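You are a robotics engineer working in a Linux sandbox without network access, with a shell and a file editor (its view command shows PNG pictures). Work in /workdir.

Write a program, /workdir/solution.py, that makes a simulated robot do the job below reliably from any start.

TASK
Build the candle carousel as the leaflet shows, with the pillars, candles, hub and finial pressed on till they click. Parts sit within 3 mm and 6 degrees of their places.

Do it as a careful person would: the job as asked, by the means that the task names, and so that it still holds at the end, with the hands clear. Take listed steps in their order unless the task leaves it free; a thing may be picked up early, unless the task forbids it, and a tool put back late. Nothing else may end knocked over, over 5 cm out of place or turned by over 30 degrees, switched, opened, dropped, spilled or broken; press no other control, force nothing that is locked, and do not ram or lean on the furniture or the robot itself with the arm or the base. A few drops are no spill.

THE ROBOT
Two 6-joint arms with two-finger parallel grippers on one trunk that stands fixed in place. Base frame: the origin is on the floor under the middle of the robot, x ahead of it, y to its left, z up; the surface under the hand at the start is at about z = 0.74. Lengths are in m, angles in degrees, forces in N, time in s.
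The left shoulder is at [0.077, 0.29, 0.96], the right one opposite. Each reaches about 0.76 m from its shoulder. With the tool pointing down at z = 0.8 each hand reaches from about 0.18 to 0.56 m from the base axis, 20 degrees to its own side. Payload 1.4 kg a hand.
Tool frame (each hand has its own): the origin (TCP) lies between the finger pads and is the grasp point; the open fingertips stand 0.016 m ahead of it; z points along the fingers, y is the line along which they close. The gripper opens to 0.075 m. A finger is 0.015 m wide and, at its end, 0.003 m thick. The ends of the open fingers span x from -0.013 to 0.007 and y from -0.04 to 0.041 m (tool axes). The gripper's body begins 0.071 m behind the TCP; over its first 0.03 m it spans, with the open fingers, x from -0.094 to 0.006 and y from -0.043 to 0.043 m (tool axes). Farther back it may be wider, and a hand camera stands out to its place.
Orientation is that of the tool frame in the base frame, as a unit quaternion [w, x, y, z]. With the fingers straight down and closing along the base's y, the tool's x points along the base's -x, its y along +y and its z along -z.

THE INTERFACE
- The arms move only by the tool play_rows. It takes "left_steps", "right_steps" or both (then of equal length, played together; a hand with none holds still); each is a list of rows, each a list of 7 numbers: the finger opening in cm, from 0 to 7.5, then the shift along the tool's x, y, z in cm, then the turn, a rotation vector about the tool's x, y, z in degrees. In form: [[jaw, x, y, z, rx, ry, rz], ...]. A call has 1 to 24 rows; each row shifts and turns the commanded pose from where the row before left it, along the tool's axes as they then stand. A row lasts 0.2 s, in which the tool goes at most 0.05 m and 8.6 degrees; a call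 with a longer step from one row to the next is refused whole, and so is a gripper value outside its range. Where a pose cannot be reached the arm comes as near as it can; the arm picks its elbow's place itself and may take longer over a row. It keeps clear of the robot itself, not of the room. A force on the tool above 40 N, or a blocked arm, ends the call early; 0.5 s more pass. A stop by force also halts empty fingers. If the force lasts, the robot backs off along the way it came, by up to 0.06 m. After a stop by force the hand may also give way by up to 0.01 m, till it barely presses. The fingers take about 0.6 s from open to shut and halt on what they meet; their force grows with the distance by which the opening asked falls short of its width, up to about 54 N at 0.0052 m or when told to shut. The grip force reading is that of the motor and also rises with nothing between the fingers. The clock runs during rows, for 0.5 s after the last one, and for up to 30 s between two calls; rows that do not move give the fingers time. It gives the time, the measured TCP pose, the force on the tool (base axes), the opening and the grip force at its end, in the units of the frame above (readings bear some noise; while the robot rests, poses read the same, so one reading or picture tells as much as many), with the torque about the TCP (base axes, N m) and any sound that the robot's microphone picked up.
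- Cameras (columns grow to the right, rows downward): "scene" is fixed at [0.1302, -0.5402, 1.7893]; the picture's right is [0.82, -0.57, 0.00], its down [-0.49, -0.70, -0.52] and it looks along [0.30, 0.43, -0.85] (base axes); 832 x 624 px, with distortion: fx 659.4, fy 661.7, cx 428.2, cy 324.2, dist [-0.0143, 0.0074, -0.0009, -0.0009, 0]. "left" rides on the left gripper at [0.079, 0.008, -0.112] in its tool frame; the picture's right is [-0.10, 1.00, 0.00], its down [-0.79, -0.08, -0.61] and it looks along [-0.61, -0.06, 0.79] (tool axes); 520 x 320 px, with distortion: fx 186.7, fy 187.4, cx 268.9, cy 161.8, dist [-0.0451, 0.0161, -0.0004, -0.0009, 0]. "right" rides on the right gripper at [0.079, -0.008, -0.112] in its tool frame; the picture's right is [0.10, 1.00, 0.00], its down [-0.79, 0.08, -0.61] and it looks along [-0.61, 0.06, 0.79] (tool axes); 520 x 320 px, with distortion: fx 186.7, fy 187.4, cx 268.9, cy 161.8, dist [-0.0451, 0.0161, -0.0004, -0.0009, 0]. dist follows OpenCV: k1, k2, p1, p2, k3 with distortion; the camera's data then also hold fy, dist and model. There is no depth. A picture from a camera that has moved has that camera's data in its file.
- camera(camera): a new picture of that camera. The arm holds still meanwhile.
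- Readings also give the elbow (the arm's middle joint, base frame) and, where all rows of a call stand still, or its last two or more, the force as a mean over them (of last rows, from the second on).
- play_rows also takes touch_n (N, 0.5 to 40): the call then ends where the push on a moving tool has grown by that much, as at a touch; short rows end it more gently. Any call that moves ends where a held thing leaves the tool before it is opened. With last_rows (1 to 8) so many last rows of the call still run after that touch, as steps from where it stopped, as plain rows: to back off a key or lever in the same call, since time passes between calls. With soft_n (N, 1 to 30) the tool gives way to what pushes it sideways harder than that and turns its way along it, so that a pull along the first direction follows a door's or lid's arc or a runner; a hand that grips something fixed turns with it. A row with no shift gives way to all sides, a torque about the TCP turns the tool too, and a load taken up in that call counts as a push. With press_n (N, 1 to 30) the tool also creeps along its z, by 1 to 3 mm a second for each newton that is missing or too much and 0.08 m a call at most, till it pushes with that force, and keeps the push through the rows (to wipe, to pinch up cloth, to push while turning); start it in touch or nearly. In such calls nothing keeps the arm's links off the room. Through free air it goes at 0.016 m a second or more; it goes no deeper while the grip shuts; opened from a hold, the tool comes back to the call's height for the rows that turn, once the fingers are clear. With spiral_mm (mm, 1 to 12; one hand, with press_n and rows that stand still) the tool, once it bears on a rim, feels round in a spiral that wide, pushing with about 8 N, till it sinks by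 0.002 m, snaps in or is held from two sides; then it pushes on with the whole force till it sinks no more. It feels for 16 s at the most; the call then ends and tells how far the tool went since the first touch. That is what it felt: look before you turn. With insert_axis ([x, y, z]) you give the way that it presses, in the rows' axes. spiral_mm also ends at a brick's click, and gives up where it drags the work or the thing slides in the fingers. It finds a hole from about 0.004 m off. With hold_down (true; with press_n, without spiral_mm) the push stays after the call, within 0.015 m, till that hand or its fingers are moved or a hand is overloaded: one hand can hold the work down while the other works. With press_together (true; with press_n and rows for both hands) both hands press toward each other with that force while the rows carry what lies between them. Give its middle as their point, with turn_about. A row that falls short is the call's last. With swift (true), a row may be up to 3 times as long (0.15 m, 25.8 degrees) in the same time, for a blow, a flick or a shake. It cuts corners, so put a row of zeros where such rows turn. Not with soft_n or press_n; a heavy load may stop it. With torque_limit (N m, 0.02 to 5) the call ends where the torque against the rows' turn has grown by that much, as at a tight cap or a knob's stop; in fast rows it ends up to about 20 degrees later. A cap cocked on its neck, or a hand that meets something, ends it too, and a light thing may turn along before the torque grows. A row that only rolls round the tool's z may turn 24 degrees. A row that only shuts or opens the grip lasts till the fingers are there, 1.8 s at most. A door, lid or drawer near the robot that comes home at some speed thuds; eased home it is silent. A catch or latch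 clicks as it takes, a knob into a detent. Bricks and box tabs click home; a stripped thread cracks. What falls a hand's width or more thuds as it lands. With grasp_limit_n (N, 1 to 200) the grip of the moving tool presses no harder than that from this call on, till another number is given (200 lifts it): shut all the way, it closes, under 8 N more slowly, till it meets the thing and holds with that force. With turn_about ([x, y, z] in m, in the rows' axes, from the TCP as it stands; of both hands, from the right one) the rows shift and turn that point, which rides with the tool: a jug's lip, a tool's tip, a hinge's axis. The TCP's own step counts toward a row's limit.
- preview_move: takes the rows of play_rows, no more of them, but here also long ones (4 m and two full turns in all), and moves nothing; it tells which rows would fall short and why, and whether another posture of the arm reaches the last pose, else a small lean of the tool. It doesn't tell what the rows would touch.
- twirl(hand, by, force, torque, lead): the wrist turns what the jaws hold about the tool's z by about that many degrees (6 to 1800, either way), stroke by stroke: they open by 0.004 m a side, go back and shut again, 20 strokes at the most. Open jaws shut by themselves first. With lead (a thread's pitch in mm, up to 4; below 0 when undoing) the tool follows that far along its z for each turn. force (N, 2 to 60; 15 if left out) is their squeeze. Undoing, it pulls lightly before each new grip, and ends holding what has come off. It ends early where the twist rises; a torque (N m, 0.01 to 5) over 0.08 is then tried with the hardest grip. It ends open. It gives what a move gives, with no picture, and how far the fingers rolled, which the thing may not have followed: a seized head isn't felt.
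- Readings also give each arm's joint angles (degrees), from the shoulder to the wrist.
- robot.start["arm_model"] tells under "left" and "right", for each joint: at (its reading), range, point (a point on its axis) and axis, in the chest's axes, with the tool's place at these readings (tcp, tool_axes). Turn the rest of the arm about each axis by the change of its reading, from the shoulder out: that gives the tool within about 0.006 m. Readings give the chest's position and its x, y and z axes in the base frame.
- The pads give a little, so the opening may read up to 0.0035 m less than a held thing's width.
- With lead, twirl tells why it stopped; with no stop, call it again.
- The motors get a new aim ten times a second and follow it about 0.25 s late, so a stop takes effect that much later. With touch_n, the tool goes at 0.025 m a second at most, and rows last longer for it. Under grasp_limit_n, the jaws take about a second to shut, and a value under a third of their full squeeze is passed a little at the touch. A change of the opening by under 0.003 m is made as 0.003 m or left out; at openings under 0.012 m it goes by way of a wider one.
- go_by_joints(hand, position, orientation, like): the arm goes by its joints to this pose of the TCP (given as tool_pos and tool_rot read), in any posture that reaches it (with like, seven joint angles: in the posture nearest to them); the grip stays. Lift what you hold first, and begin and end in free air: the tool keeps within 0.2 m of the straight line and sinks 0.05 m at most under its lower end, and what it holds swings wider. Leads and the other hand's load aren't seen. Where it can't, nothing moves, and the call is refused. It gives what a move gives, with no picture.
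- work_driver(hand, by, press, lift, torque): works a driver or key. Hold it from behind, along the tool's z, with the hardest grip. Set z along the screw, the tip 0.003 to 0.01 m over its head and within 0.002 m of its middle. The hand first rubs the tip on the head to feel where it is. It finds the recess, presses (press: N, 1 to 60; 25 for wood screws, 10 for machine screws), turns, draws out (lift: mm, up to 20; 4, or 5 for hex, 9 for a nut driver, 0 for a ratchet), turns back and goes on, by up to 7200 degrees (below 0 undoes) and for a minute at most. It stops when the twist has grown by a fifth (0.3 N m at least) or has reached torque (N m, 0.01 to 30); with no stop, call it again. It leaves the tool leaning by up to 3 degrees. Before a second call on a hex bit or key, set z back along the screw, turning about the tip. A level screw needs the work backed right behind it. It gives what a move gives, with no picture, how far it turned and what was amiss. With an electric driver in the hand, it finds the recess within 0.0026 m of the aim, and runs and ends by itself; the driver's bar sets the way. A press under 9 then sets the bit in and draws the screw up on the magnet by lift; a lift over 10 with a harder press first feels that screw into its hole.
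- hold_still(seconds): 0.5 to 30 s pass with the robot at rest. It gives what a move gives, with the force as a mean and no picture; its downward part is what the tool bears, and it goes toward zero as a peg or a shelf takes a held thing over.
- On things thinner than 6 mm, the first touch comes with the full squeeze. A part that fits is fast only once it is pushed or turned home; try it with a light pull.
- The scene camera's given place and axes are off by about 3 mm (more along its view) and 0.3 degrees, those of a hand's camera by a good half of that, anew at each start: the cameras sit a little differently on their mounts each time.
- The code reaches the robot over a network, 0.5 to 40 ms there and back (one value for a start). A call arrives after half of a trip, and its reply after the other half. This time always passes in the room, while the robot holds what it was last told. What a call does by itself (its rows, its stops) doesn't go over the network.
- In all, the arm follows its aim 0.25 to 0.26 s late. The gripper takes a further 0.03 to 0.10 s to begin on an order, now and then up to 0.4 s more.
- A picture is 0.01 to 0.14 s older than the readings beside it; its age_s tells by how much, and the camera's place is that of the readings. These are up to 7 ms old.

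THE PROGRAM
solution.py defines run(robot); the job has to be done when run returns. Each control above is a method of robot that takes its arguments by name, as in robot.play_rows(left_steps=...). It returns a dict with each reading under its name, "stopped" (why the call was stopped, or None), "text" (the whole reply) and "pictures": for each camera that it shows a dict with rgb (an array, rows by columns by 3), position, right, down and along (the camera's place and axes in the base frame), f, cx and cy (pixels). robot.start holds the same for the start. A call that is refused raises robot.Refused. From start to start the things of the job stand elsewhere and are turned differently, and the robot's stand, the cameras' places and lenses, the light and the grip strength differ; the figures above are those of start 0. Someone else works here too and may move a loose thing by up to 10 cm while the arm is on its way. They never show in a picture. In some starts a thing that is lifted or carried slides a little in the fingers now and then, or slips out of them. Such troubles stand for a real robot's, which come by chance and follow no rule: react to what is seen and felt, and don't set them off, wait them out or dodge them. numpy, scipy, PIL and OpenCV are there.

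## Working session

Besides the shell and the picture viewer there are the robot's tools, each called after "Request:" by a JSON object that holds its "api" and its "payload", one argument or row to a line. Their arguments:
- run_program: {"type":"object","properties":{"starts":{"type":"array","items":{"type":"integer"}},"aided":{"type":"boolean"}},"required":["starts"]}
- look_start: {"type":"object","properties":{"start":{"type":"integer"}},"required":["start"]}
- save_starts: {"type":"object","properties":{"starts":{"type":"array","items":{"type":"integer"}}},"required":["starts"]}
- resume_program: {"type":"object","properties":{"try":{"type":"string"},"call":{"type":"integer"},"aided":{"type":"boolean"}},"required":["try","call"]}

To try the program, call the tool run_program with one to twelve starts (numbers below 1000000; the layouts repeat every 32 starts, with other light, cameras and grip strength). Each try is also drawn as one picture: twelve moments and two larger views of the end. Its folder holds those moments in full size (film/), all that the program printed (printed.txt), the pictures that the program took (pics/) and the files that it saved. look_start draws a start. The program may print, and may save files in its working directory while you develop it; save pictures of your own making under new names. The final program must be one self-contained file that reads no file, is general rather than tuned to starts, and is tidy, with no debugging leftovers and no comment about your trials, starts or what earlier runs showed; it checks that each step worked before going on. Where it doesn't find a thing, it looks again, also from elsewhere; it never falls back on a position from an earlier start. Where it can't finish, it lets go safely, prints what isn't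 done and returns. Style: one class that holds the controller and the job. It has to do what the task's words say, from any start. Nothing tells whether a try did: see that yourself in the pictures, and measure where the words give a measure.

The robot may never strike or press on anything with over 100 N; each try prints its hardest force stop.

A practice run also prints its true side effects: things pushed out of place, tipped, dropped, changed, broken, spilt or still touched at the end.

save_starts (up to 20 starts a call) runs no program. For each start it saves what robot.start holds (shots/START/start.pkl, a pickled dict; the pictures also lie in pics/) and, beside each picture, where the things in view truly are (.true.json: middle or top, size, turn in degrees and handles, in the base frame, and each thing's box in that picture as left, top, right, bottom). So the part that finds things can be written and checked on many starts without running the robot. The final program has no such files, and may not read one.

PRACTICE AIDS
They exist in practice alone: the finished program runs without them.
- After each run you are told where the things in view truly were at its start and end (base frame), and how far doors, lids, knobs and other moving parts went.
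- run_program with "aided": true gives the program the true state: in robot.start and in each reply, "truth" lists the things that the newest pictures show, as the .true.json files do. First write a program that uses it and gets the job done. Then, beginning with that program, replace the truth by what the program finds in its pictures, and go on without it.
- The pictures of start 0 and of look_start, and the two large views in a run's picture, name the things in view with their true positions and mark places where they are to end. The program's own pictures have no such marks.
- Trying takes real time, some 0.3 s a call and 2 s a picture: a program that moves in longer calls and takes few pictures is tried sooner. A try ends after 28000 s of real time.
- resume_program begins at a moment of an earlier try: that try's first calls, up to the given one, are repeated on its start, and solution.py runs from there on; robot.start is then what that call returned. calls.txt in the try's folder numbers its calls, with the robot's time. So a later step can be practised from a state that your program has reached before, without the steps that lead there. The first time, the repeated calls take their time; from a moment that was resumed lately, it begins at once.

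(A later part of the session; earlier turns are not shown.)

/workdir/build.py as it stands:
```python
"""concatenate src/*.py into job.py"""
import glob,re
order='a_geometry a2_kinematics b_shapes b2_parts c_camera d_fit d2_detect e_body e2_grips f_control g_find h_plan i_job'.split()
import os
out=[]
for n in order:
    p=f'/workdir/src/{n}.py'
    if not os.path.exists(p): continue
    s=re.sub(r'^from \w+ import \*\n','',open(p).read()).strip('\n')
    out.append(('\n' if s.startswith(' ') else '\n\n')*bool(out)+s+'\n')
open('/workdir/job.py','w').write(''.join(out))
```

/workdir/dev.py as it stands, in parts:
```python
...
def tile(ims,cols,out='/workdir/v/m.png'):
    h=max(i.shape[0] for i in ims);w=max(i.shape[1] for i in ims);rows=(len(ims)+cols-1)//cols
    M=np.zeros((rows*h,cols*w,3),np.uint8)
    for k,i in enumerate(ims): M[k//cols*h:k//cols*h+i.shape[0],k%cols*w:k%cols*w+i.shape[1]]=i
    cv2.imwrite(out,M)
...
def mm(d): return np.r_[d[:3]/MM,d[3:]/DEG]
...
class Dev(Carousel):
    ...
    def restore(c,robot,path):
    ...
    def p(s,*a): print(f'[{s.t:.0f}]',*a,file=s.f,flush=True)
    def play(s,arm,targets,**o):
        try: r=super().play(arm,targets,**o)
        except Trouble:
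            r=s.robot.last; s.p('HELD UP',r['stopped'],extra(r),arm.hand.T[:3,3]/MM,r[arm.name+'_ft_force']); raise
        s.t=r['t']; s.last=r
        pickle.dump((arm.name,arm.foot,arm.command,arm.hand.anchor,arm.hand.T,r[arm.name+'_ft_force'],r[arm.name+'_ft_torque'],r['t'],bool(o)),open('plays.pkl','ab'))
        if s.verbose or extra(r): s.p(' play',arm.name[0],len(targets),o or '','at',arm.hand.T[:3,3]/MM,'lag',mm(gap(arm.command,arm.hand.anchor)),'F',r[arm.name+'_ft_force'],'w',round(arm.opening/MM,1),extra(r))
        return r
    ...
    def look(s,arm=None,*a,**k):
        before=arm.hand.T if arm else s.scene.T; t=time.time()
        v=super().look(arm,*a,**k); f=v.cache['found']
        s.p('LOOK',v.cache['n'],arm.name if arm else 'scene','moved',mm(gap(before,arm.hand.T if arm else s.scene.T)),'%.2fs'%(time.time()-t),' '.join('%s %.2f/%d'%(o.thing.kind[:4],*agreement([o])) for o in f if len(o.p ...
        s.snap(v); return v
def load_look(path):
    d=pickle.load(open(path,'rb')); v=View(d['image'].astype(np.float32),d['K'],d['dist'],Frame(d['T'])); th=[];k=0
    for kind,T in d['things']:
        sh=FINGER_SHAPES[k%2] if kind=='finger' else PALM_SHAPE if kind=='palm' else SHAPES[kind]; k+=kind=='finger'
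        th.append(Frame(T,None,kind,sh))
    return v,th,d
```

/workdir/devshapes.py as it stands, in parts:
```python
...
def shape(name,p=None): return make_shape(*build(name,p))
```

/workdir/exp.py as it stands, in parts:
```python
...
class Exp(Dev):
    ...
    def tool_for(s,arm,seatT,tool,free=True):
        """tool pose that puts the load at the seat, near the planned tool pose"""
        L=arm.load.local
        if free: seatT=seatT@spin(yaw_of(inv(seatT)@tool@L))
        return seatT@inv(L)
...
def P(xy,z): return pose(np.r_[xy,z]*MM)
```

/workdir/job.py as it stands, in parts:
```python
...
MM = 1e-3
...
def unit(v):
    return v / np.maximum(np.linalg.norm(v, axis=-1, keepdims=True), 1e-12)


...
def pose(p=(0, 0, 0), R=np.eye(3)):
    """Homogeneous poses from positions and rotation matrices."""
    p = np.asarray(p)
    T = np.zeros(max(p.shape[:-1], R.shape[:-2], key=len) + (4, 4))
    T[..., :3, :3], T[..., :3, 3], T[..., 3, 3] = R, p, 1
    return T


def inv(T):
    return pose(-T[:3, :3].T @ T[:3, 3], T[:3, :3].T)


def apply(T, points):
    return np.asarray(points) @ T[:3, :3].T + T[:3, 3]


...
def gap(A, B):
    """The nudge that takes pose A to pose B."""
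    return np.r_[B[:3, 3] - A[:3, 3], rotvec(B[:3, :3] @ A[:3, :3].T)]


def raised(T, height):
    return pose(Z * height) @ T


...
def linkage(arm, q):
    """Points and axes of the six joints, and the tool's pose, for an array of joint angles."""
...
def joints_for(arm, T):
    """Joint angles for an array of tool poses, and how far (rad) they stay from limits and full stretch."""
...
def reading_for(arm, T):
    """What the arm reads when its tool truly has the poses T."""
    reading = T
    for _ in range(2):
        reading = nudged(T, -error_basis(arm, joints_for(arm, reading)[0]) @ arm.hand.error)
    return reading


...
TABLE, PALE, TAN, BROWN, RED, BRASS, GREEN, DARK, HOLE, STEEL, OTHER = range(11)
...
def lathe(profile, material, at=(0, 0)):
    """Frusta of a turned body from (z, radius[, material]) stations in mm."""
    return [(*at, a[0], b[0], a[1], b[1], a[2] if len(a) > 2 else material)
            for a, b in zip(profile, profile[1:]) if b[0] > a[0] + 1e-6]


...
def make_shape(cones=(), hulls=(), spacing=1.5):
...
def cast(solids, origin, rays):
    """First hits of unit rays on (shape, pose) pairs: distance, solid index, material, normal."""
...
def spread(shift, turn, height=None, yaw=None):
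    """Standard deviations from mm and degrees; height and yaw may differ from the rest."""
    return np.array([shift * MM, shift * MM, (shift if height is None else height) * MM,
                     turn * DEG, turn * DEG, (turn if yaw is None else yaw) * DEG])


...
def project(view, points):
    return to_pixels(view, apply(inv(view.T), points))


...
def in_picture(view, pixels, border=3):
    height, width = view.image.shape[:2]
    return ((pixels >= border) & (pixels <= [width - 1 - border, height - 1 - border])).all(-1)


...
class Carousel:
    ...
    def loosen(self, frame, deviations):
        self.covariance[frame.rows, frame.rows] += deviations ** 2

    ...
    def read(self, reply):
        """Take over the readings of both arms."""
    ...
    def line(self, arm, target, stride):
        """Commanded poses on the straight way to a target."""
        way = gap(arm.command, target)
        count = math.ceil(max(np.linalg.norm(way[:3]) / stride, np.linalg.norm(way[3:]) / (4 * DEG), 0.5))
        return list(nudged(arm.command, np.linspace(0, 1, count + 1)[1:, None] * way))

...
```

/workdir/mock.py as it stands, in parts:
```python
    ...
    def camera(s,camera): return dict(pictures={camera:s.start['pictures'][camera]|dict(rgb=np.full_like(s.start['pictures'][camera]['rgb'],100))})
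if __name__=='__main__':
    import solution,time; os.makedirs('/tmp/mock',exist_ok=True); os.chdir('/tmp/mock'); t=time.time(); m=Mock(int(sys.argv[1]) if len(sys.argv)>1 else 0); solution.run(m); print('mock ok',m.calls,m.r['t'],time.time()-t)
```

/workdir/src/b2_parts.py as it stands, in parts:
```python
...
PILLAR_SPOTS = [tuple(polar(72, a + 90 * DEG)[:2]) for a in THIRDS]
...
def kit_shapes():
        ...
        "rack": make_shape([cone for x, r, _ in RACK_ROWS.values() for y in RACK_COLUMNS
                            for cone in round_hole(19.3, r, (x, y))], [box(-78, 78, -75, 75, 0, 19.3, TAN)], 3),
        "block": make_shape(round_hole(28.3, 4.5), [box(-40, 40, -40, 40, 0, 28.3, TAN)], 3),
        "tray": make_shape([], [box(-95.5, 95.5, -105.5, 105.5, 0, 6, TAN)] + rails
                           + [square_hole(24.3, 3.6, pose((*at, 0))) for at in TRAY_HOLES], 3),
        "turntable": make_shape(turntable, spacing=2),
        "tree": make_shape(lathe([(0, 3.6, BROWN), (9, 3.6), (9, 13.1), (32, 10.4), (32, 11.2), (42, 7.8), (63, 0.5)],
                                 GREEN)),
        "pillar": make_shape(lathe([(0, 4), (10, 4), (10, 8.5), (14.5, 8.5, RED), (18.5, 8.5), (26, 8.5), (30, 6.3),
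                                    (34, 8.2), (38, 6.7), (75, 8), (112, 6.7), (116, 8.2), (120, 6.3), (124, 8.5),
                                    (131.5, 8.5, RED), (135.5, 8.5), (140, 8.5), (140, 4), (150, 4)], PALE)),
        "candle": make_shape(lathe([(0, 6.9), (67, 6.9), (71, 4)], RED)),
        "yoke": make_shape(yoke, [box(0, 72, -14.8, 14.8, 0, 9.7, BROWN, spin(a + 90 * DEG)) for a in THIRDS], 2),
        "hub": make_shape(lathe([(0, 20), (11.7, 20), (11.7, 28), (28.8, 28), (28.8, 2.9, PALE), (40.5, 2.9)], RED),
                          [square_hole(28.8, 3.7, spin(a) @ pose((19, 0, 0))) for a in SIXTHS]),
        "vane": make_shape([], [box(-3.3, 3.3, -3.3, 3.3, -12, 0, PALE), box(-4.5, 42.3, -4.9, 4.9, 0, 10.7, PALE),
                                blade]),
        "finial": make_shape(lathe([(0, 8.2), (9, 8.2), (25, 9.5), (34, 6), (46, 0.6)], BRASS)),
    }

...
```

View /workdir/v/m.png

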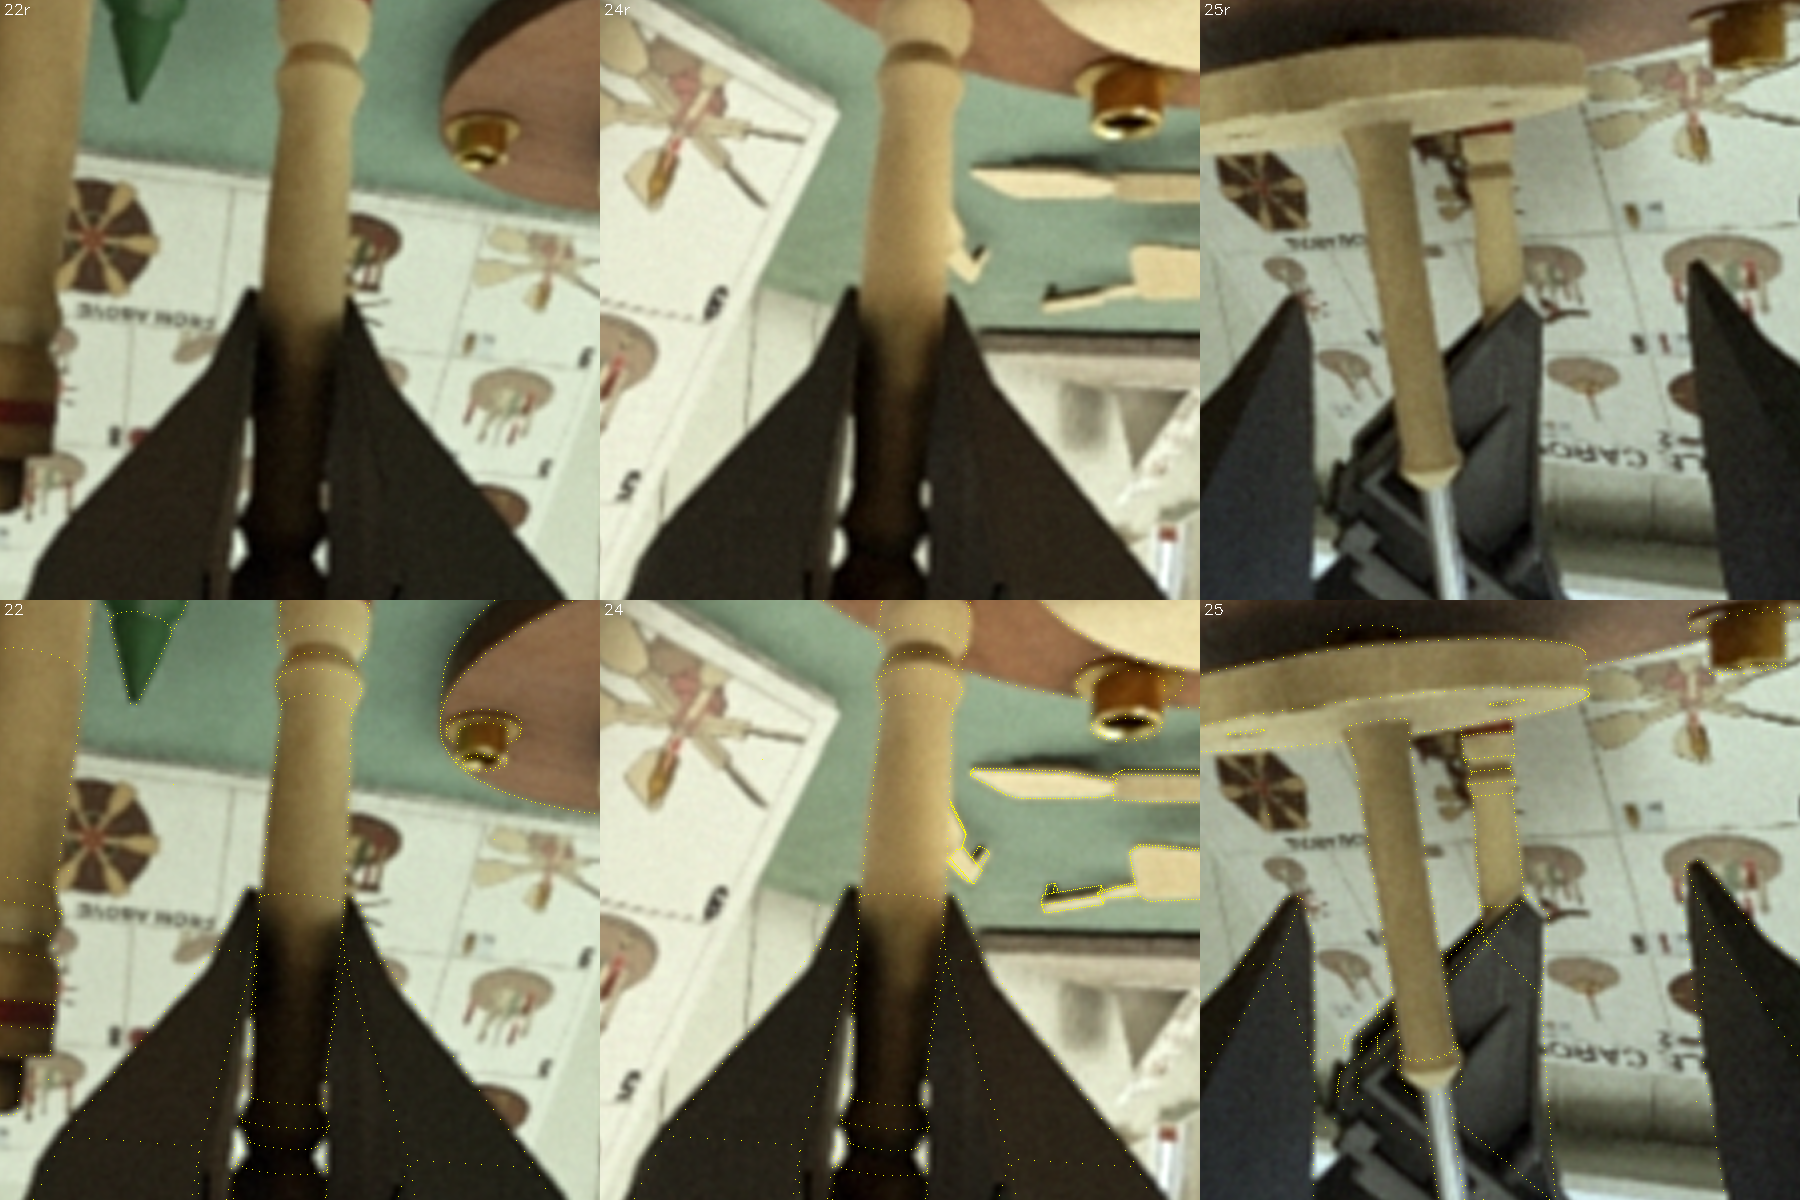

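```bash
cd /workdir && cat > prof.py <<'E'
"""prof.py kind z0 z1 half scale  run:look:idx ... -> rectified side views with the model's profile"""
from dev import *
import glob
def rect(v,T,shape,z0,z1,half,sc,at=(0,0)):
    T=T@pose((*np.array(at)*MM,0)); eye=apply(inv(T),v.T[:3,3]); u=unit(np.cross(Z,eye))
    zz,xx=np.mgrid[z1:z0:-1/sc,-half:half:1/sc]
    uv=project(v,apply(T,(xx[...,None]*u+zz[...,None]*Z)*MM)).astype(np.float32)
    im=cv2.remap(np.clip(v.image[...,::-1],0,255).astype(np.uint8),uv[...,0],uv[...,1],cv2.INTER_CUBIC)
    for x,y,a,b,r0,r1,m in shape.cones/([MM]*6+[1]):
        if m!=HOLE and abs(x-at[0])+abs(y-at[1])<.1:
            cv2.line(im,(int((half+r0)*sc),int((z1-a)*sc)),(int((half+r1)*sc),int((z1-b)*sc)),(0,255,255),1)
    for z in range(int(z0//5*5),int(z1)+1,5):
        y=int((z1-z)*sc); cv2.line(im,(0,y),(8 if z%10 else 14,y),(255,255,255))
        if z%10==0: cv2.putText(im,str(z),(14,y+4),0,.35,(255,0,255))
    el=math.degrees(math.atan2(eye[2]-(z0+z1)/2*MM,np.hypot(*eye[:2])))
    cv2.putText(im,'el%.0f d%.0f'%(el,np.linalg.norm(eye-Z*(z0+z1)/2*MM)/MM),(2,im.shape[0]-4),0,.35,(255,255,255))
    return im
if __name__=='__main__':
    kind=sys.argv[1]; z0,z1,half,sc=map(float,sys.argv[2:6]); c=[]
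    for run in sys.argv[7:]:
        for f in sorted(glob.glob(f'/workdir/runs/{int(run):03d}_*/looks/*.pkl')):
            v,th,d=load_look(f)
            for t in th:
                if t.kind!=kind: continue
                pts=apply(t.T,np.linspace(max(z0,0),z1-3,12)[:,None]*Z*MM)
                if not in_picture(v,project(v,pts)).all(): continue
                own=cast([(x.shape,x.T) for x in th],v.T[:3,3],unit(pts-v.T[:3,3]))[1]
                eye=apply(inv(t.T),v.T[:3,3])-Z*(z0+z1)/2*MM; dist=np.linalg.norm(eye)
                c.append((dist/(np.hypot(*eye[:2])/dist)**3+np.mean(own!=th.index(t)),f,v,t))
    c.sort(key=lambda x:x[0]); n=int(sys.argv[6]); print([(round(x[0],2),x[1][-27:]) for x in c[:n]])
    tile([rect(v,t.T,t.shape,z0,z1,half,sc) for _,f,v,t in c[:n]],n)
E
python3 prof.py pillar -3 153 14 6 9 13 16 18
```

```text
[(np.float64(0.23), 'ns/016_start0/looks/026.pkl'), (np.float64(0.23), 'ns/016_start0/looks/023.pkl'), (np.float64(0.23), 'ns/016_start0/looks/024.pkl'), (np.float64(0.23), 'ns/016_start0/looks/022.pkl'), (np.float64(0.26), 'ns/013_start0/looks/011.pkl'), (np.float64(0.26), 'ns/016_start0/looks/041.pkl'), (np.float64(0.26), 'ns/016_start0/looks/043.pkl'), (np.float64(0.26), 'ns/016_start0/looks/042.pkl'), (np.float64(0.27), 'ns/016_start0/looks/029.pkl')]
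```

View /workdir/v/m.png

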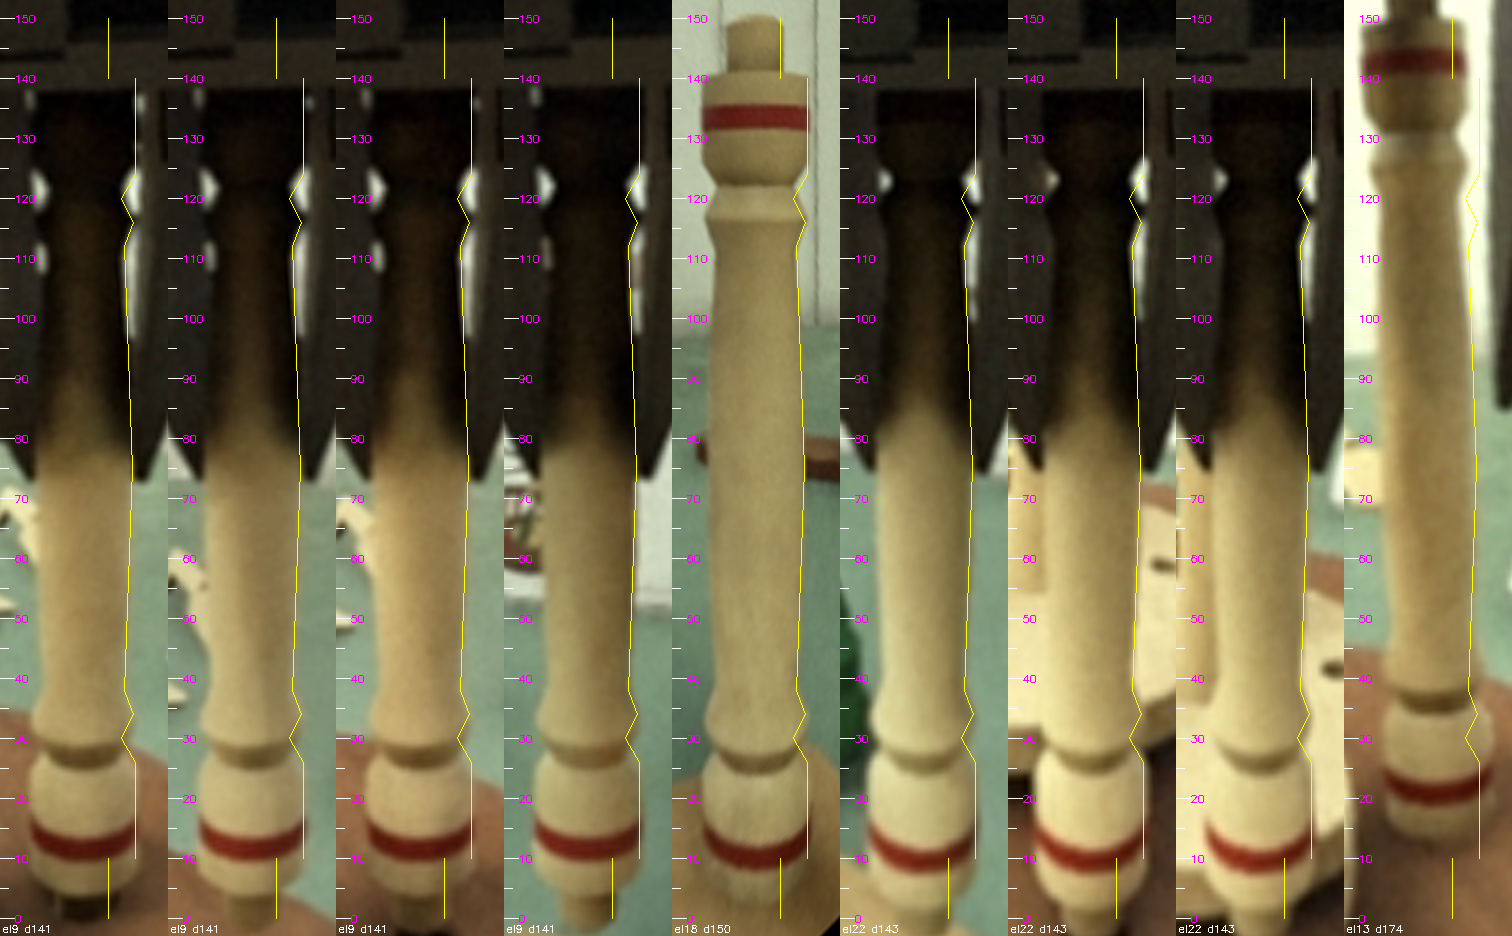

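```bash
cd /workdir && python3 - <<'E'
s=open('src/b2_parts.py').read()
a=s.index('        "pillar": make_shape'); b=s.index('        "candle": make_shape')
s=s[:a]+'''        "pillar": make_shape(lathe([(0, 4.2), (8.5, 4.2), (8.5, 8.6), (14.5, 8.6, RED), (18.5, 8.6), (23.5, 8.6),
                                    (28, 6.5), (33.5, 8.2), (39, 6.8), (75, 8), (111, 6.8), (116.5, 8.2), (122, 6.5),
                                    (126.5, 8.6), (131.5, 8.6, RED), (135.5, 8.6), (140.5, 8.6), (140.5, 4.4),
                                    (150, 4.4)], PALE)),
'''+s[b:]
open('src/b2_parts.py','w').write(s)
E
python3 build.py; cat > solution.py <<'E'
import sys; sys.path.insert(0,'/workdir')
from exp import *
KK=np.array([80,80,80,40,10,10.])
def strained(arm,tool,force,point):
    q=joints_for(arm,reading_for(arm,tool))[0]; pts,axes,T=linkage(arm,q)
    tau=np.cross(axes,point-pts)@force
    return linkage(arm,q+tau*(1/KK+np.r_[0,arm.hand.error[6:10],0]))[2]
def run(robot):
    s=Exp.restore(robot,'/workdir/runs/017_start0/hover.ck'); R,L=s.R,s.L; W=s.W; base=W['base']; s.verbose=False
    arm=R; part=W['pillar0']; at=P(PILLAR_SPOTS[0],16); tool=arm.hand.T; rng=np.random.default_rng(1)
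    s.loosen(part,spread(1,1)); s.look(arm)
    seat=lambda: base.T@at
    goal=lambda h: s.tool_for(arm,raised(seat(),h),tool)
    u=unit((seat()[:3,3]-arm.foot)*[1,1,0]); B=np.array([u,np.cross(Z,u),Z])
    off=lambda: B@(part.T[:3,3]-seat()[:3,3])/MM
    def cmd(e,h,f): return pose(e@B)@strained(arm,goal(h),-f*Z,seat()[:3,3])
    for variant,amp in enumerate((0,.0025)):
        s.p('VARIANT',amp)
        for k in range(30):
            e=np.r_[rng.uniform(-.002,.002,2),0]
            s.play(arm,s.line(arm,cmd(e,.003,0),.01)+[cmd(e,.003,0)]); h=off()
            if amp: rows=[cmd(e+X*amp*sg,0,f) for sg,f in zip((0,1,1,-1,-1,1,1,-1,-1,0),(1,2,2,2.5,3,3,3,3,3,3))]
            else: rows=[cmd(e,0,f) for f in (1,2,3)]
            r=s.play(arm,rows); s.p(e[:2]/MM,'hover',h,'land',off(),B@r['right_ft_force'],'IN' if off()[2]<-3 else '')
            if k%10==9:
                s.play(arm,s.line(arm,cmd(e*0,.003,0),.01)); a=part.local; b=base.T; s.loosen(part,spread(1,1)); s.loosen(base,spread(1,0,0,.5)); s.look(arm); s.p('part',mm(gap(a,part.local)),'base',mm(gap(b,base.T)))
E
```

```text
(no output)
```

Request:
{"api": "resume_program", "payload": {
  "try": "017_start0",
  "call": 67,
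  "aided": true
}}

```text
start 0: the program ran to its end; ended at 302 s after 133 calls; force stops 0; side effects: carousel pillar0 is still touched; picture: runs/020_start0/film.png
truly, at the start (base frame, m): carousel base middle [0.504, 0.101, 0.756], turned -93.0 degrees; turntable middle [0.311, -0.35, 0.83], turned -70.0 degrees; fir tree middle [0.485, -0.121, 0.771], turned -172.0 degrees; fir tree middle [0.272, 0.006, 0.771], turned 43.0 degrees; fir tree middle [0.299, -0.045, 0.771], turned -175.0 degrees; three-armed yoke middle [0.622, -0.37, 0.752], turned -167.0 degrees; vane middle [0.405, 0.566, 0.747], turned 64.0 degrees; vane middle [0.381, 0.321, 0.752], turned 61.0 degrees; vane middle [0.593, 0.293, 0.747], turned 10.0 degrees; vane middle [0.642, 0.541, 0.747], turned -177.0 degrees; vane middle [0.54, 0.39, 0.767], turned 0.0 degrees; vane middle [0.705, 0.375, 0.747], turned -95.0 degrees; pillar middle [0.428, -0.088, 0.825], turned -92.0 degrees; candle middle [0.373, -0.086, 0.783], turned -92.0 degrees; pillar middle [0.426, -0.14, 0.825], turned -92.0 degrees; candle middle [0.371, -0.138, 0.783], turned -92.0 degrees
truly, at the end (base frame, m): carousel base middle [0.503, 0.101, 0.756], turned -93.0 degrees; turntable middle [0.503, 0.101, 0.844], turned 56.0 degrees; fir tree middle [0.485, -0.121, 0.771], turned -172.0 degrees; three-armed yoke middle [0.622, -0.37, 0.752], turned -167.0 degrees; vane middle [0.405, 0.566, 0.747], turned 64.0 degrees; vane middle [0.381, 0.321, 0.752], turned 61.0 degrees; vane middle [0.593, 0.293, 0.747], turned 10.0 degrees; vane middle [0.642, 0.541, 0.747], turned -177.0 degrees; vane middle [0.54, 0.39, 0.767], turned 0.0 degrees; vane middle [0.705, 0.375, 0.747], turned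 -95.0 degrees; pillar middle [0.576, 0.099, 0.827], turned -46.0 degrees; candle middle [0.372, -0.086, 0.783], turned -92.0 degrees; pillar middle [0.426, -0.14, 0.825], turned -92.0 degrees; candle middle [0.371, -0.138, 0.783], turned -92.0 degrees; pillar middle [0.424, -0.192, 0.825], turned -92.0 degrees; candle middle [0.369, -0.19, 0.783], turned -92.0 degrees
```

```bash
cd /workdir && cat runs/020_start0/log.txt | cut -c6-130
```

```text
 LOOK 25 right moved [-0.1  0.   0.1 -0.  -0.   0. ] 0.72s pill 0.69/156
 VARIANT 0
 [0.  1.8] hover [0.3 1.8 3. ] land [-0.1  3.3 -0.5] [ 4.4 -1.2  3.8] 
 [-1.4  1.8] hover [ 0.2  1.4 -1.2] land [-0.4  2.9 -8. ] [-15.6   0.6   1.8] IN
 [-0.8 -0.3] hover [ 0.6  0.5 -4. ] land [-0.5  2.4 -8. ] [-12.8   0.9   1.9] IN
 [ 1.3 -0.4] hover [ 0.4  1.2 -6.3] land [ 0.   1.9 -8. ] [-12.5   0.    2. ] IN
 [ 0.2 -1.9] hover [ 0.6 -0.3 -5.6] land [ 0.1 -0.4 -8.1] [-15.6   1.8   2.2] IN
 [1.  0.2] hover [ 1.   0.8 -4. ] land [-0.2  2.7 -8.2] [-15.1   0.6   2.9] IN
 [-0.7  1.2] hover [ 0.2  1.3 -4.8] land [ 0.1  1.8 -7.3] [ 3.3 -0.3  3. ] IN
 [-0.8 -0.2] hover [ 0.6  0.5 -4.1] land [-0.3  1.1 -7.9] [-5.   1.   2.3] IN
 [-1.5 -0.4] hover [ 0.4  0.1 -6.3] land [ 0.1  0.2 -7.1] [12.7 -1.2  2. ] IN
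 [-1.2 -1. ] hover [ 0.3 -0.1 -6.7] land [-0.4 -0.3 -8. ] [-10.3   0.4   1.8] IN
 LOOK 26 right moved [ 0.7  0.3 -0.9 -0.1  0.  -0.1] 1.06s pill 0.74/143 turn 0.46/276 vane 0.54/41
 part [-0.  -0.1 -0.2  0.  -0.2 -0. ] base [-1.  -0.4  0.   0.1 -0.  -0.2]
 [ 1.  -0.9] hover [ 1.9 -0.1 -3. ] land [ 1.7  0.3 -8.2] [ 5.2 -0.3  2.7] IN
 [-0.1  1.9] hover [ 2.3  1.2 -4.9] land [ 1.3  1.6 -8.7] [-13.9   0.3   1.9] IN
 [1.8 0.9] hover [ 2. -0. -3.] land [ 1.4  1.1 -8.5] [ 1.9 -0.2  2.3] IN
 [ 0.2 -0.9] hover [ 1.8 -0.6 -5.7] land [ 1.5 -0.  -8.4] [6.5 0.2 2.2] IN
 [-1.4  1.9] hover [ 1.6  1.  -4. ] land [ 0.9  0.2 -8.3] [ 6.5 -0.4  1.7] IN
 [ 0.1 -1.5] hover [ 1.6 -0.7 -4.1] land [ 0.8 -1.5 -8.8] [-11.4   1.2   1.2] IN
 [0.5 1.1] hover [ 1.3  0.3 -6. ] land [ 1.1  1.5 -8.3] [5.1 0.2 2.5] IN
 [0.5 1.7] hover [ 1.8  1.1 -2.7] land [ 1.2  1.5 -8.6] [-4.9  0.4  2.5] IN
 [-1.8  0.1] hover [ 1.3  0.6 -7.2] land [ 0.6 -1.2 -8.3] [ 5.2 -0.3  2. ] IN
 [-0.2 -1.8] hover [ 1.4 -0.9 -4.6] land [ 1.  -0.7 -8. ] [5.9 0.4 2.2] IN
 LOOK 27 right moved [ 0.4 -0.1 -0.5 -0.   0.  -0. ] 0.76s pill 0.66/148 turn 0.53/275 vane 0.47/40
 part [-0.1 -0.1 -0.1  0.  -0.2 -0. ] base [-0.3  0.2  0.   0.  -0.  -0.2]
 [0.6 1.4] hover [ 1.8  0.8 -6.1] land [ 1.1  0.9 -7.6] [ 4.7 -0.2  1.9] IN
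 [ 0.4 -1. ] hover [ 2.4 -0.3 -3.8] land [ 1.4  0.5 -8.9] [-0.1  0.3  2. ] IN
 [1.4 0. ] hover [ 2.3  0.2 -3.1] land [ 1.5  0.8 -8.9] [-7.7  0.4  0.4] IN
 [0. 1.] hover [ 1.7  0.4 -5.6] land [ 1.1  1.  -8.5] [ 2.4 -0.6  1.6] IN
 [-1.4  1.3] hover [ 1.5 -1.7 -7.1] land [ 0.9 -0.5 -7.8] [12.7 -1.   1.1] IN
 [0.7 1.1] hover [ 1.  -2.1 -1.1] land [ 0.5  0.3 -8.4] [ 3.9 -1.4  2.1] IN
 [-1.2  1.2] hover [ 1.2  0.4 -4.8] land [ 0.8  1.1 -9. ] [-13.4   0.2   2.3] IN
 [-1.2 -1.7] hover [ 1.6 -0.  -5.8] land [ 1.  -1.1 -8. ] [10.8 -0.4  2.4] IN
 [1.4 1.4] hover [ 1.9  0.4 -3.6] land [ 0.9 -1.5 -8.7] [-14.5   2.    1.9] IN
 [ 1.5 -0.1] hover [ 1.9  0.3 -4.4] land [ 1.   0.1 -9. ] [-15.5   1.6   0.9] IN
 LOOK 28 right moved [ 0.2 -0.  -0.8 -0.1 -0.1 -0. ] 0.74s pill 0.68/146 turn 0.54/272
 part [-0.2  0.   0.1 -0.1 -0.3  0.1] base [-0.1 -0.1  0.   0.  -0.  -0.1]
 VARIANT 0.0025
 [-0.9 -2. ] hover [ 1.8 -1.8 -4.9] land [ 1.  -0.4 -9.3] [-5.3  0.   0.8] IN
 [0.6 0.9] hover [ 2.   0.5 -4.2] land [ 1.4  1.  -9.1] [-4.9  0.6  0.4] IN
 [ 1.3 -0.9] hover [ 2.4  0.1 -3.1] land [ 1.7 -0.  -9. ] [-5.9 -0.1  1.1] IN
 [-1.1  0.6] hover [ 1.6  0.7 -7.8] land [ 0.6  0.5 -9.2] [-7.4  0.5  1.4] IN
 [1.2 1.9] hover [ 2.1  0.9 -5.4] land [ 1.4  1.  -8.9] [-3.6 -0.4  1.1] IN
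 [-1.4 -0.1] hover [ 1.3 -0.2 -7.2] land [ 0.7 -0.7 -9.1] [-6.   0.7  0.4] IN
 [ 1.6 -0.3] hover [ 1.5  0.2 -5.3] land [ 1.4  0.1 -9. ] [-5.7  0.9  1.5] IN
 [ 0.4 -1.9] hover [ 1.9 -1.9 -5.2] land [ 1.2 -0.3 -9.3] [-11.4   0.9   1.7] IN
 [0.7 1.7] hover [ 1.8  1.1 -6.2] land [ 1.3  1.1 -9. ] [-7.1  0.   1.7] IN
 [1.3 1.5] hover [ 2.2 -0.1 -4.7] land [ 1.2  1.2 -8.7] [-1.2  0.6  1.4] IN
 LOOK 29 right moved [-0.4  0.5 -0.2 -0.1  0.   0.1] 0.82s pill 0.71/141 vane 0.55/40
 part [-0.1 -0.1 -0.4  0.  -0.4 -0. ] base [ 0.3 -0.4  0.   0.  -0.   0.2]
 [ 0.6 -1. ] hover [ 1.5  0.1 -1.6] land [ 1.  -0.2 -8.8] [-9.3  1.4  1.9] IN
 [ 1.1 -1.2] hover [ 1.7 -0.8 -3.8] land [ 1.2  0.1 -8.4] [-3.9  0.4  1.7] IN
 [ 1.3 -1.7] hover [ 2.1 -0.5 -1.8] land [ 1.1 -0.2 -8.4] [-3.9  0.2  2.3] IN
 [ 1.3 -1.3] hover [ 1.9 -0.4 -4.9] land [ 1.   0.2 -8.3] [-3.9  0.1  2.4] IN
 [-0.5 -0.7] hover [ 1.5  0.7 -6.5] land [ 0.6  0.5 -8.6] [-3.5  0.5  1. ] IN
 [ 0.8 -1.3] hover [ 1.7 -0.3 -2.7] land [ 0.7  0.4 -8.4] [-6.7  0.2  0.5] IN
 [-0.4 -2. ] hover [ 1.4 -0.7 -5.9] land [ 0.6  0.7 -9. ] [-16.6   1.9   0.7] IN
 [-1.  -0.3] hover [ 1.  -0.  -5.1] land [ 0.7  0.7 -8.3] [-5.8 -0.5  1.6] IN
 [-1.6  0.5] hover [ 1.1  1.1 -4.1] land [ 0.3  0.7 -8.6] [-4.8 -0.5  1.6] IN
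 [-0.5  0.9] hover [ 1.1  1.  -5.4] land [ 0.   1.  -8.6] [-8.1 -0.4  1.8] IN
 LOOK 30 right moved [-0.  -0.  -0.2 -0.1  0.   0.1] 0.68s pill 0.73/145
 part [-0.1  0.1  0.  -0.1 -0.4  0.1] base [-0.1  0.1  0.   0.  -0.  -0.1]
 [ 0.6 -0.3] hover [ 1.4 -0.3 -2.9] land [ 1.1  1.  -8.4] [-7.4  0.6  1.1] IN
 [1.5 0.5] hover [ 2.2  0.7 -1. ] land [ 1.3  1.2 -8.3] [-5.7  1.   1.1] IN
 [ 1.2 -0.6] hover [ 1.9  0.4 -2.9] land [ 0.9  1.1 -8.4] [-2.3  0.6  2.1] IN
 [ 0.2 -1.2] hover [ 1.6 -0.4 -5.5] land [ 0.5  0.5 -8.6] [-13.    1.2   1.7] IN
 [ 2. -1.] hover [ 1.7 -1.5 -4.5] land [ 1.2  1.1 -8.6] [-9.7  1.   2. ] IN
 [-1.  -1.7] hover [ 1.4 -0.2 -6.2] land [ 0.7  0.7 -8.4] [-4.8  0.2  1.5] IN
 [-1.   1.1] hover [ 1.6  1.2 -2.5] land [ 0.6  1.5 -8.4] [-4.8  0.   0.8] IN
 [ 0.8 -1.5] hover [ 2.1  0.3 -1.9] land [ 0.9 -0.6 -8.4] [-3.8 -0.2  1.3] IN
 [-0.5 -0.3] hover [ 1.9  0.3 -4.4] land [ 0.4  0.9 -8.3] [-13.4   1.6   0.4] IN
 [ 0.7 -0.2] hover [ 1.5 -0.2 -2.6] land [ 1.   1.1 -8.1] [-4.2 -0.3  1.4] IN
 LOOK 31 right moved [ 0.4 -0.2  0.2 -0.  -0.2 -0.1] 0.78s pill 0.70/144 vane 0.55/41
 part [-0.   0.  -0.4 -0.  -0.4  0.1] base [ 0.3  0.3 -0.   0.  -0.  -0. ]
```

```bash
cd /workdir && python3 - <<'E'
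s=open('solution.py').read()
s=s.replace("""            s.play(arm,s.line(arm,cmd(e,.003,0),.01)+[cmd(e,.003,0)]); h=off()
""","""            for f in (1,2,3,4):
                s.play(arm,s.line(arm,cmd(e,.003,-f),.012))
                if off()[2]>1.5: break
            if f>1: s.play(arm,[cmd(e,.003,0)])
            h=off()
""").replace("range(30)","range(22)").replace("k%10==9","k==21").replace("s.p(e[:2]/MM,'hover',h,'land',off(),B@r['right_ft_force'],","s.p(e[:2]/MM,f,h,off(),").replace("cmd(e*0,.003,0)","cmd(e*0,.003,-2)").replace("-.002,.002,2","-.003,.003,2")
open('solution.py','w').write(s)
E
```

```text
(no output)
```

Request:
{"api": "resume_program", "payload": {
  "try": "017_start0",
  "call": 67,
  "aided": true
}}

```text
start 0: the program ran to its end; ended at 289 s after 149 calls; force stops 0; side effects: carousel pillar0 is still touched; picture: runs/021_start0/film.png
truly, at the start (base frame, m): carousel base middle [0.504, 0.101, 0.756], turned -93.0 degrees; turntable middle [0.311, -0.35, 0.83], turned -70.0 degrees; fir tree middle [0.485, -0.121, 0.771], turned -172.0 degrees; fir tree middle [0.272, 0.006, 0.771], turned 43.0 degrees; fir tree middle [0.299, -0.045, 0.771], turned -175.0 degrees; three-armed yoke middle [0.622, -0.37, 0.752], turned -167.0 degrees; vane middle [0.405, 0.566, 0.747], turned 64.0 degrees; vane middle [0.381, 0.321, 0.752], turned 61.0 degrees; vane middle [0.593, 0.293, 0.747], turned 10.0 degrees; vane middle [0.642, 0.541, 0.747], turned -177.0 degrees; vane middle [0.54, 0.39, 0.767], turned 0.0 degrees; vane middle [0.705, 0.375, 0.747], turned -95.0 degrees; pillar middle [0.428, -0.088, 0.825], turned -92.0 degrees; candle middle [0.373, -0.086, 0.783], turned -92.0 degrees; pillar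 middle [0.426, -0.14, 0.825], turned -92.0 degrees; candle middle [0.371, -0.138, 0.783], turned -92.0 degrees
truly, at the end (base frame, m): carousel base middle [0.504, 0.102, 0.756], turned -93.0 degrees; turntable middle [0.503, 0.101, 0.844], turned 56.0 degrees; fir tree middle [0.485, -0.121, 0.771], turned -172.0 degrees; three-armed yoke middle [0.622, -0.37, 0.752], turned -167.0 degrees; vane middle [0.405, 0.566, 0.747], turned 64.0 degrees; vane middle [0.381, 0.321, 0.752], turned 61.0 degrees; vane middle [0.593, 0.293, 0.747], turned 10.0 degrees; vane middle [0.642, 0.541, 0.747], turned -177.0 degrees; vane middle [0.54, 0.39, 0.767], turned 0.0 degrees; vane middle [0.705, 0.375, 0.747], turned -95.0 degrees; pillar middle [0.578, 0.099, 0.836], turned -46.0 degrees; candle middle [0.372, -0.086, 0.783], turned -92.0 degrees; pillar middle [0.426, -0.14, 0.825], turned -92.0 degrees; candle middle [0.371, -0.138, 0.783], turned -92.0 degrees; pillar middle [0.424, -0.192, 0.825], turned -92.0 degrees; candle middle [0.369, -0.19, 0.783], turned -92.0 degrees
```

```bash
cd /workdir && cat runs/021_start0/log.txt | cut -c6-130
```

```text
 LOOK 25 right moved [-0.1  0.   0.1 -0.  -0.   0. ] 0.79s pill 0.69/156
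 VARIANT 0
 [0.1 2.7] 1 [3.7 2.  8.6] [-0.1  3.3 -0.9] 
 [-2.1  2.7] 2 [-0.9  2.1  4.8] [-0.6  2.6 -7.3] IN
 [-1.1 -0.5] 2 [0.9 0.8 3.2] [-0.1 -0.9 -6.9] IN
 [ 2.  -0.5] 2 [ 3.2 -1.   2.2] [ 1.4  0.9 -0.6] 
 [ 0.3 -2.8] 2 [2.6 0.7 4.1] [ 0.1  0.  -7.8] IN
 [1.5 0.2] 2 [ 1.8 -0.7  2.9] [ 0.2  0.8 -8. ] IN
 [-1.   1.7] 1 [1.5 1.  3.2] [ 0.1  1.6 -7.5] IN
 [-1.2 -0.3] 2 [ 1.4 -1.2  5.3] [ 0.2 -0.6 -7.3] IN
 [-2.2 -0.6] 2 [ 0.9 -1.1  5.7] [-0.5 -1.5 -8.5] IN
 [-1.8 -1.4] 1 [ 1.5 -0.   3.7] [-0.5  1.4 -9. ] IN
 [ 1.5 -1.3] 2 [ 2.9 -1.2  1. ] [ 2.2 -0.9  0.3] 
 [-0.1  2.9] 2 [2.8 0.8 5. ] [-0.2  1.7 -8.3] IN
 [2.8 1.3] 2 [ 5.4 -1.   3.9] [3.1 1.3 1. ] 
 [ 0.2 -1.3] 2 [1.  1.5 2.4] [ 0.  -1.2 -8.4] IN
 [-2.   2.8] 2 [0.6 1.5 6.5] [-0.1  2.4 -1.8] 
 [ 0.1 -2.3] 1 [ 1.4 -1.2  4.7] [ 0.1 -1.  -8.5] IN
 [0.7 1.7] 1 [2.  1.  2.5] [ 0.2  2.1 -7.6] IN
 [0.7 2.5] 2 [2.7 3.9 1.9] [ 1.   3.5 -0.2] 
 [-2.8  0.2] 2 [-1.5 -0.6  2.2] [-1.   0.6 -1.1] 
 [-0.2 -2.6] 2 [ 2.  -2.2  3.8] [-0.2  1.  -8.8] IN
 [0.8 2.1] 2 [3.8 2.3 3.9] [ 0.6  1.9 -1.7] 
 [ 0.6 -1.4] 1 [ 2.4 -1.7  3.3] [-0.2 -1.3 -7.6] IN
 LOOK 26 right moved [ 0.3  0.1 -1.  -0.   0.1  0.1] 0.85s pill 0.64/152 turn 0.44/256 vane 0.53/49
 part [ 0.2 -0.2 -0.6  0.1  0.2 -0.1] base [-0.6 -0.3  0.   0.  -0.  -0.2]
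 VARIANT 0.0025
 [2.  0.1] 1 [ 5.6 -1.3  6.6] [ 0.6  0.7 -9.2] IN
 [0.1 1.5] 2 [3.1 0.8 4.8] [ 0.8  1.7 -2.8] 
 [-2.1  1.9] 1 [ 1.1 -0.3  2.4] [-0.   1.9 -9.1] IN
 [1.1 1.7] 1 [4.3 0.6 5.7] [ 1.2  1.9 -2.1] 
 [-1.9  1.8] 2 [-0.5  0.4  5.5] [ 0.6  1.5 -9. ] IN
 [-1.9 -2.5] 2 [-0.1 -2.2  6. ] [-2.3  0.1 -0.7] 
 [2.1 2.2] 1 [3.8 0.8 3. ] [ 1.4  2.1 -2.2] 
 [ 2.3 -0.2] 1 [ 4.  -0.9  3. ] [ 1.1  0.4 -8.7] IN
 [-1.4 -3. ] 1 [ 2.1 -1.2  1.8] [ 0.6 -0.5 -8.8] IN
 [0.9 1.3] 2 [ 0.5  1.1 -0. ] [ 0.9  0.6 -8.4] IN
 [ 2.  -1.3] 2 [ 5.8 -1.8  6.2] [ 1.4 -0.2 -8.5] IN
 [-1.7  0.8] 2 [ 0.  -1.3  5.5] [ 0.4  1.1 -8.5] IN
 [1.8 2.8] 1 [4.  1.6 2.5] [ 1.   2.  -9.1] IN
 [-2.1 -0.1] 2 [-1.5 -1.4  1. ] [ 0.3  1.7 -9. ] IN
 [ 2.4 -0.5] 1 [4.3 0.3 3.3] [ 2.1  0.4 -1.7] 
 [ 0.5 -2.9] 2 [ 1.1 -2.7  3.6] [ 1.1  0.2 -8.9] IN
 [1.  2.5] 2 [2.8 1.  3.8] [ 0.7  1.9 -8.6] IN
 [2.  2.3] 1 [ 4.9 -0.8  3.1] [ 1.6  1.7 -2.3] 
 [ 1.  -1.5] 2 [ 3.8 -0.2  2.7] [ 1.5  0.  -9. ] IN
 [ 1.6 -1.7] 2 [ 2.1 -1.8  1.7] [ 1.5 -0.  -8.6] IN
 [ 2.  -2.6] 2 [4.8 0.6 4.1] [ 2.1  0.6 -2.3] 
 [ 2. -2.] 1 [ 4.1 -1.1  2.5] [ 1.1 -0.6 -8.8] IN
 LOOK 27 right moved [ 0.1 -0.3 -2.8 -0.2  0.2  0. ] 0.96s pill 0.70/155 turn 0.44/262
 part [ 0.3  0.1 -0.3 -0.1  0.   0.1] base [-0.2  0.4  0.   0.  -0.1 -0. ]
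```

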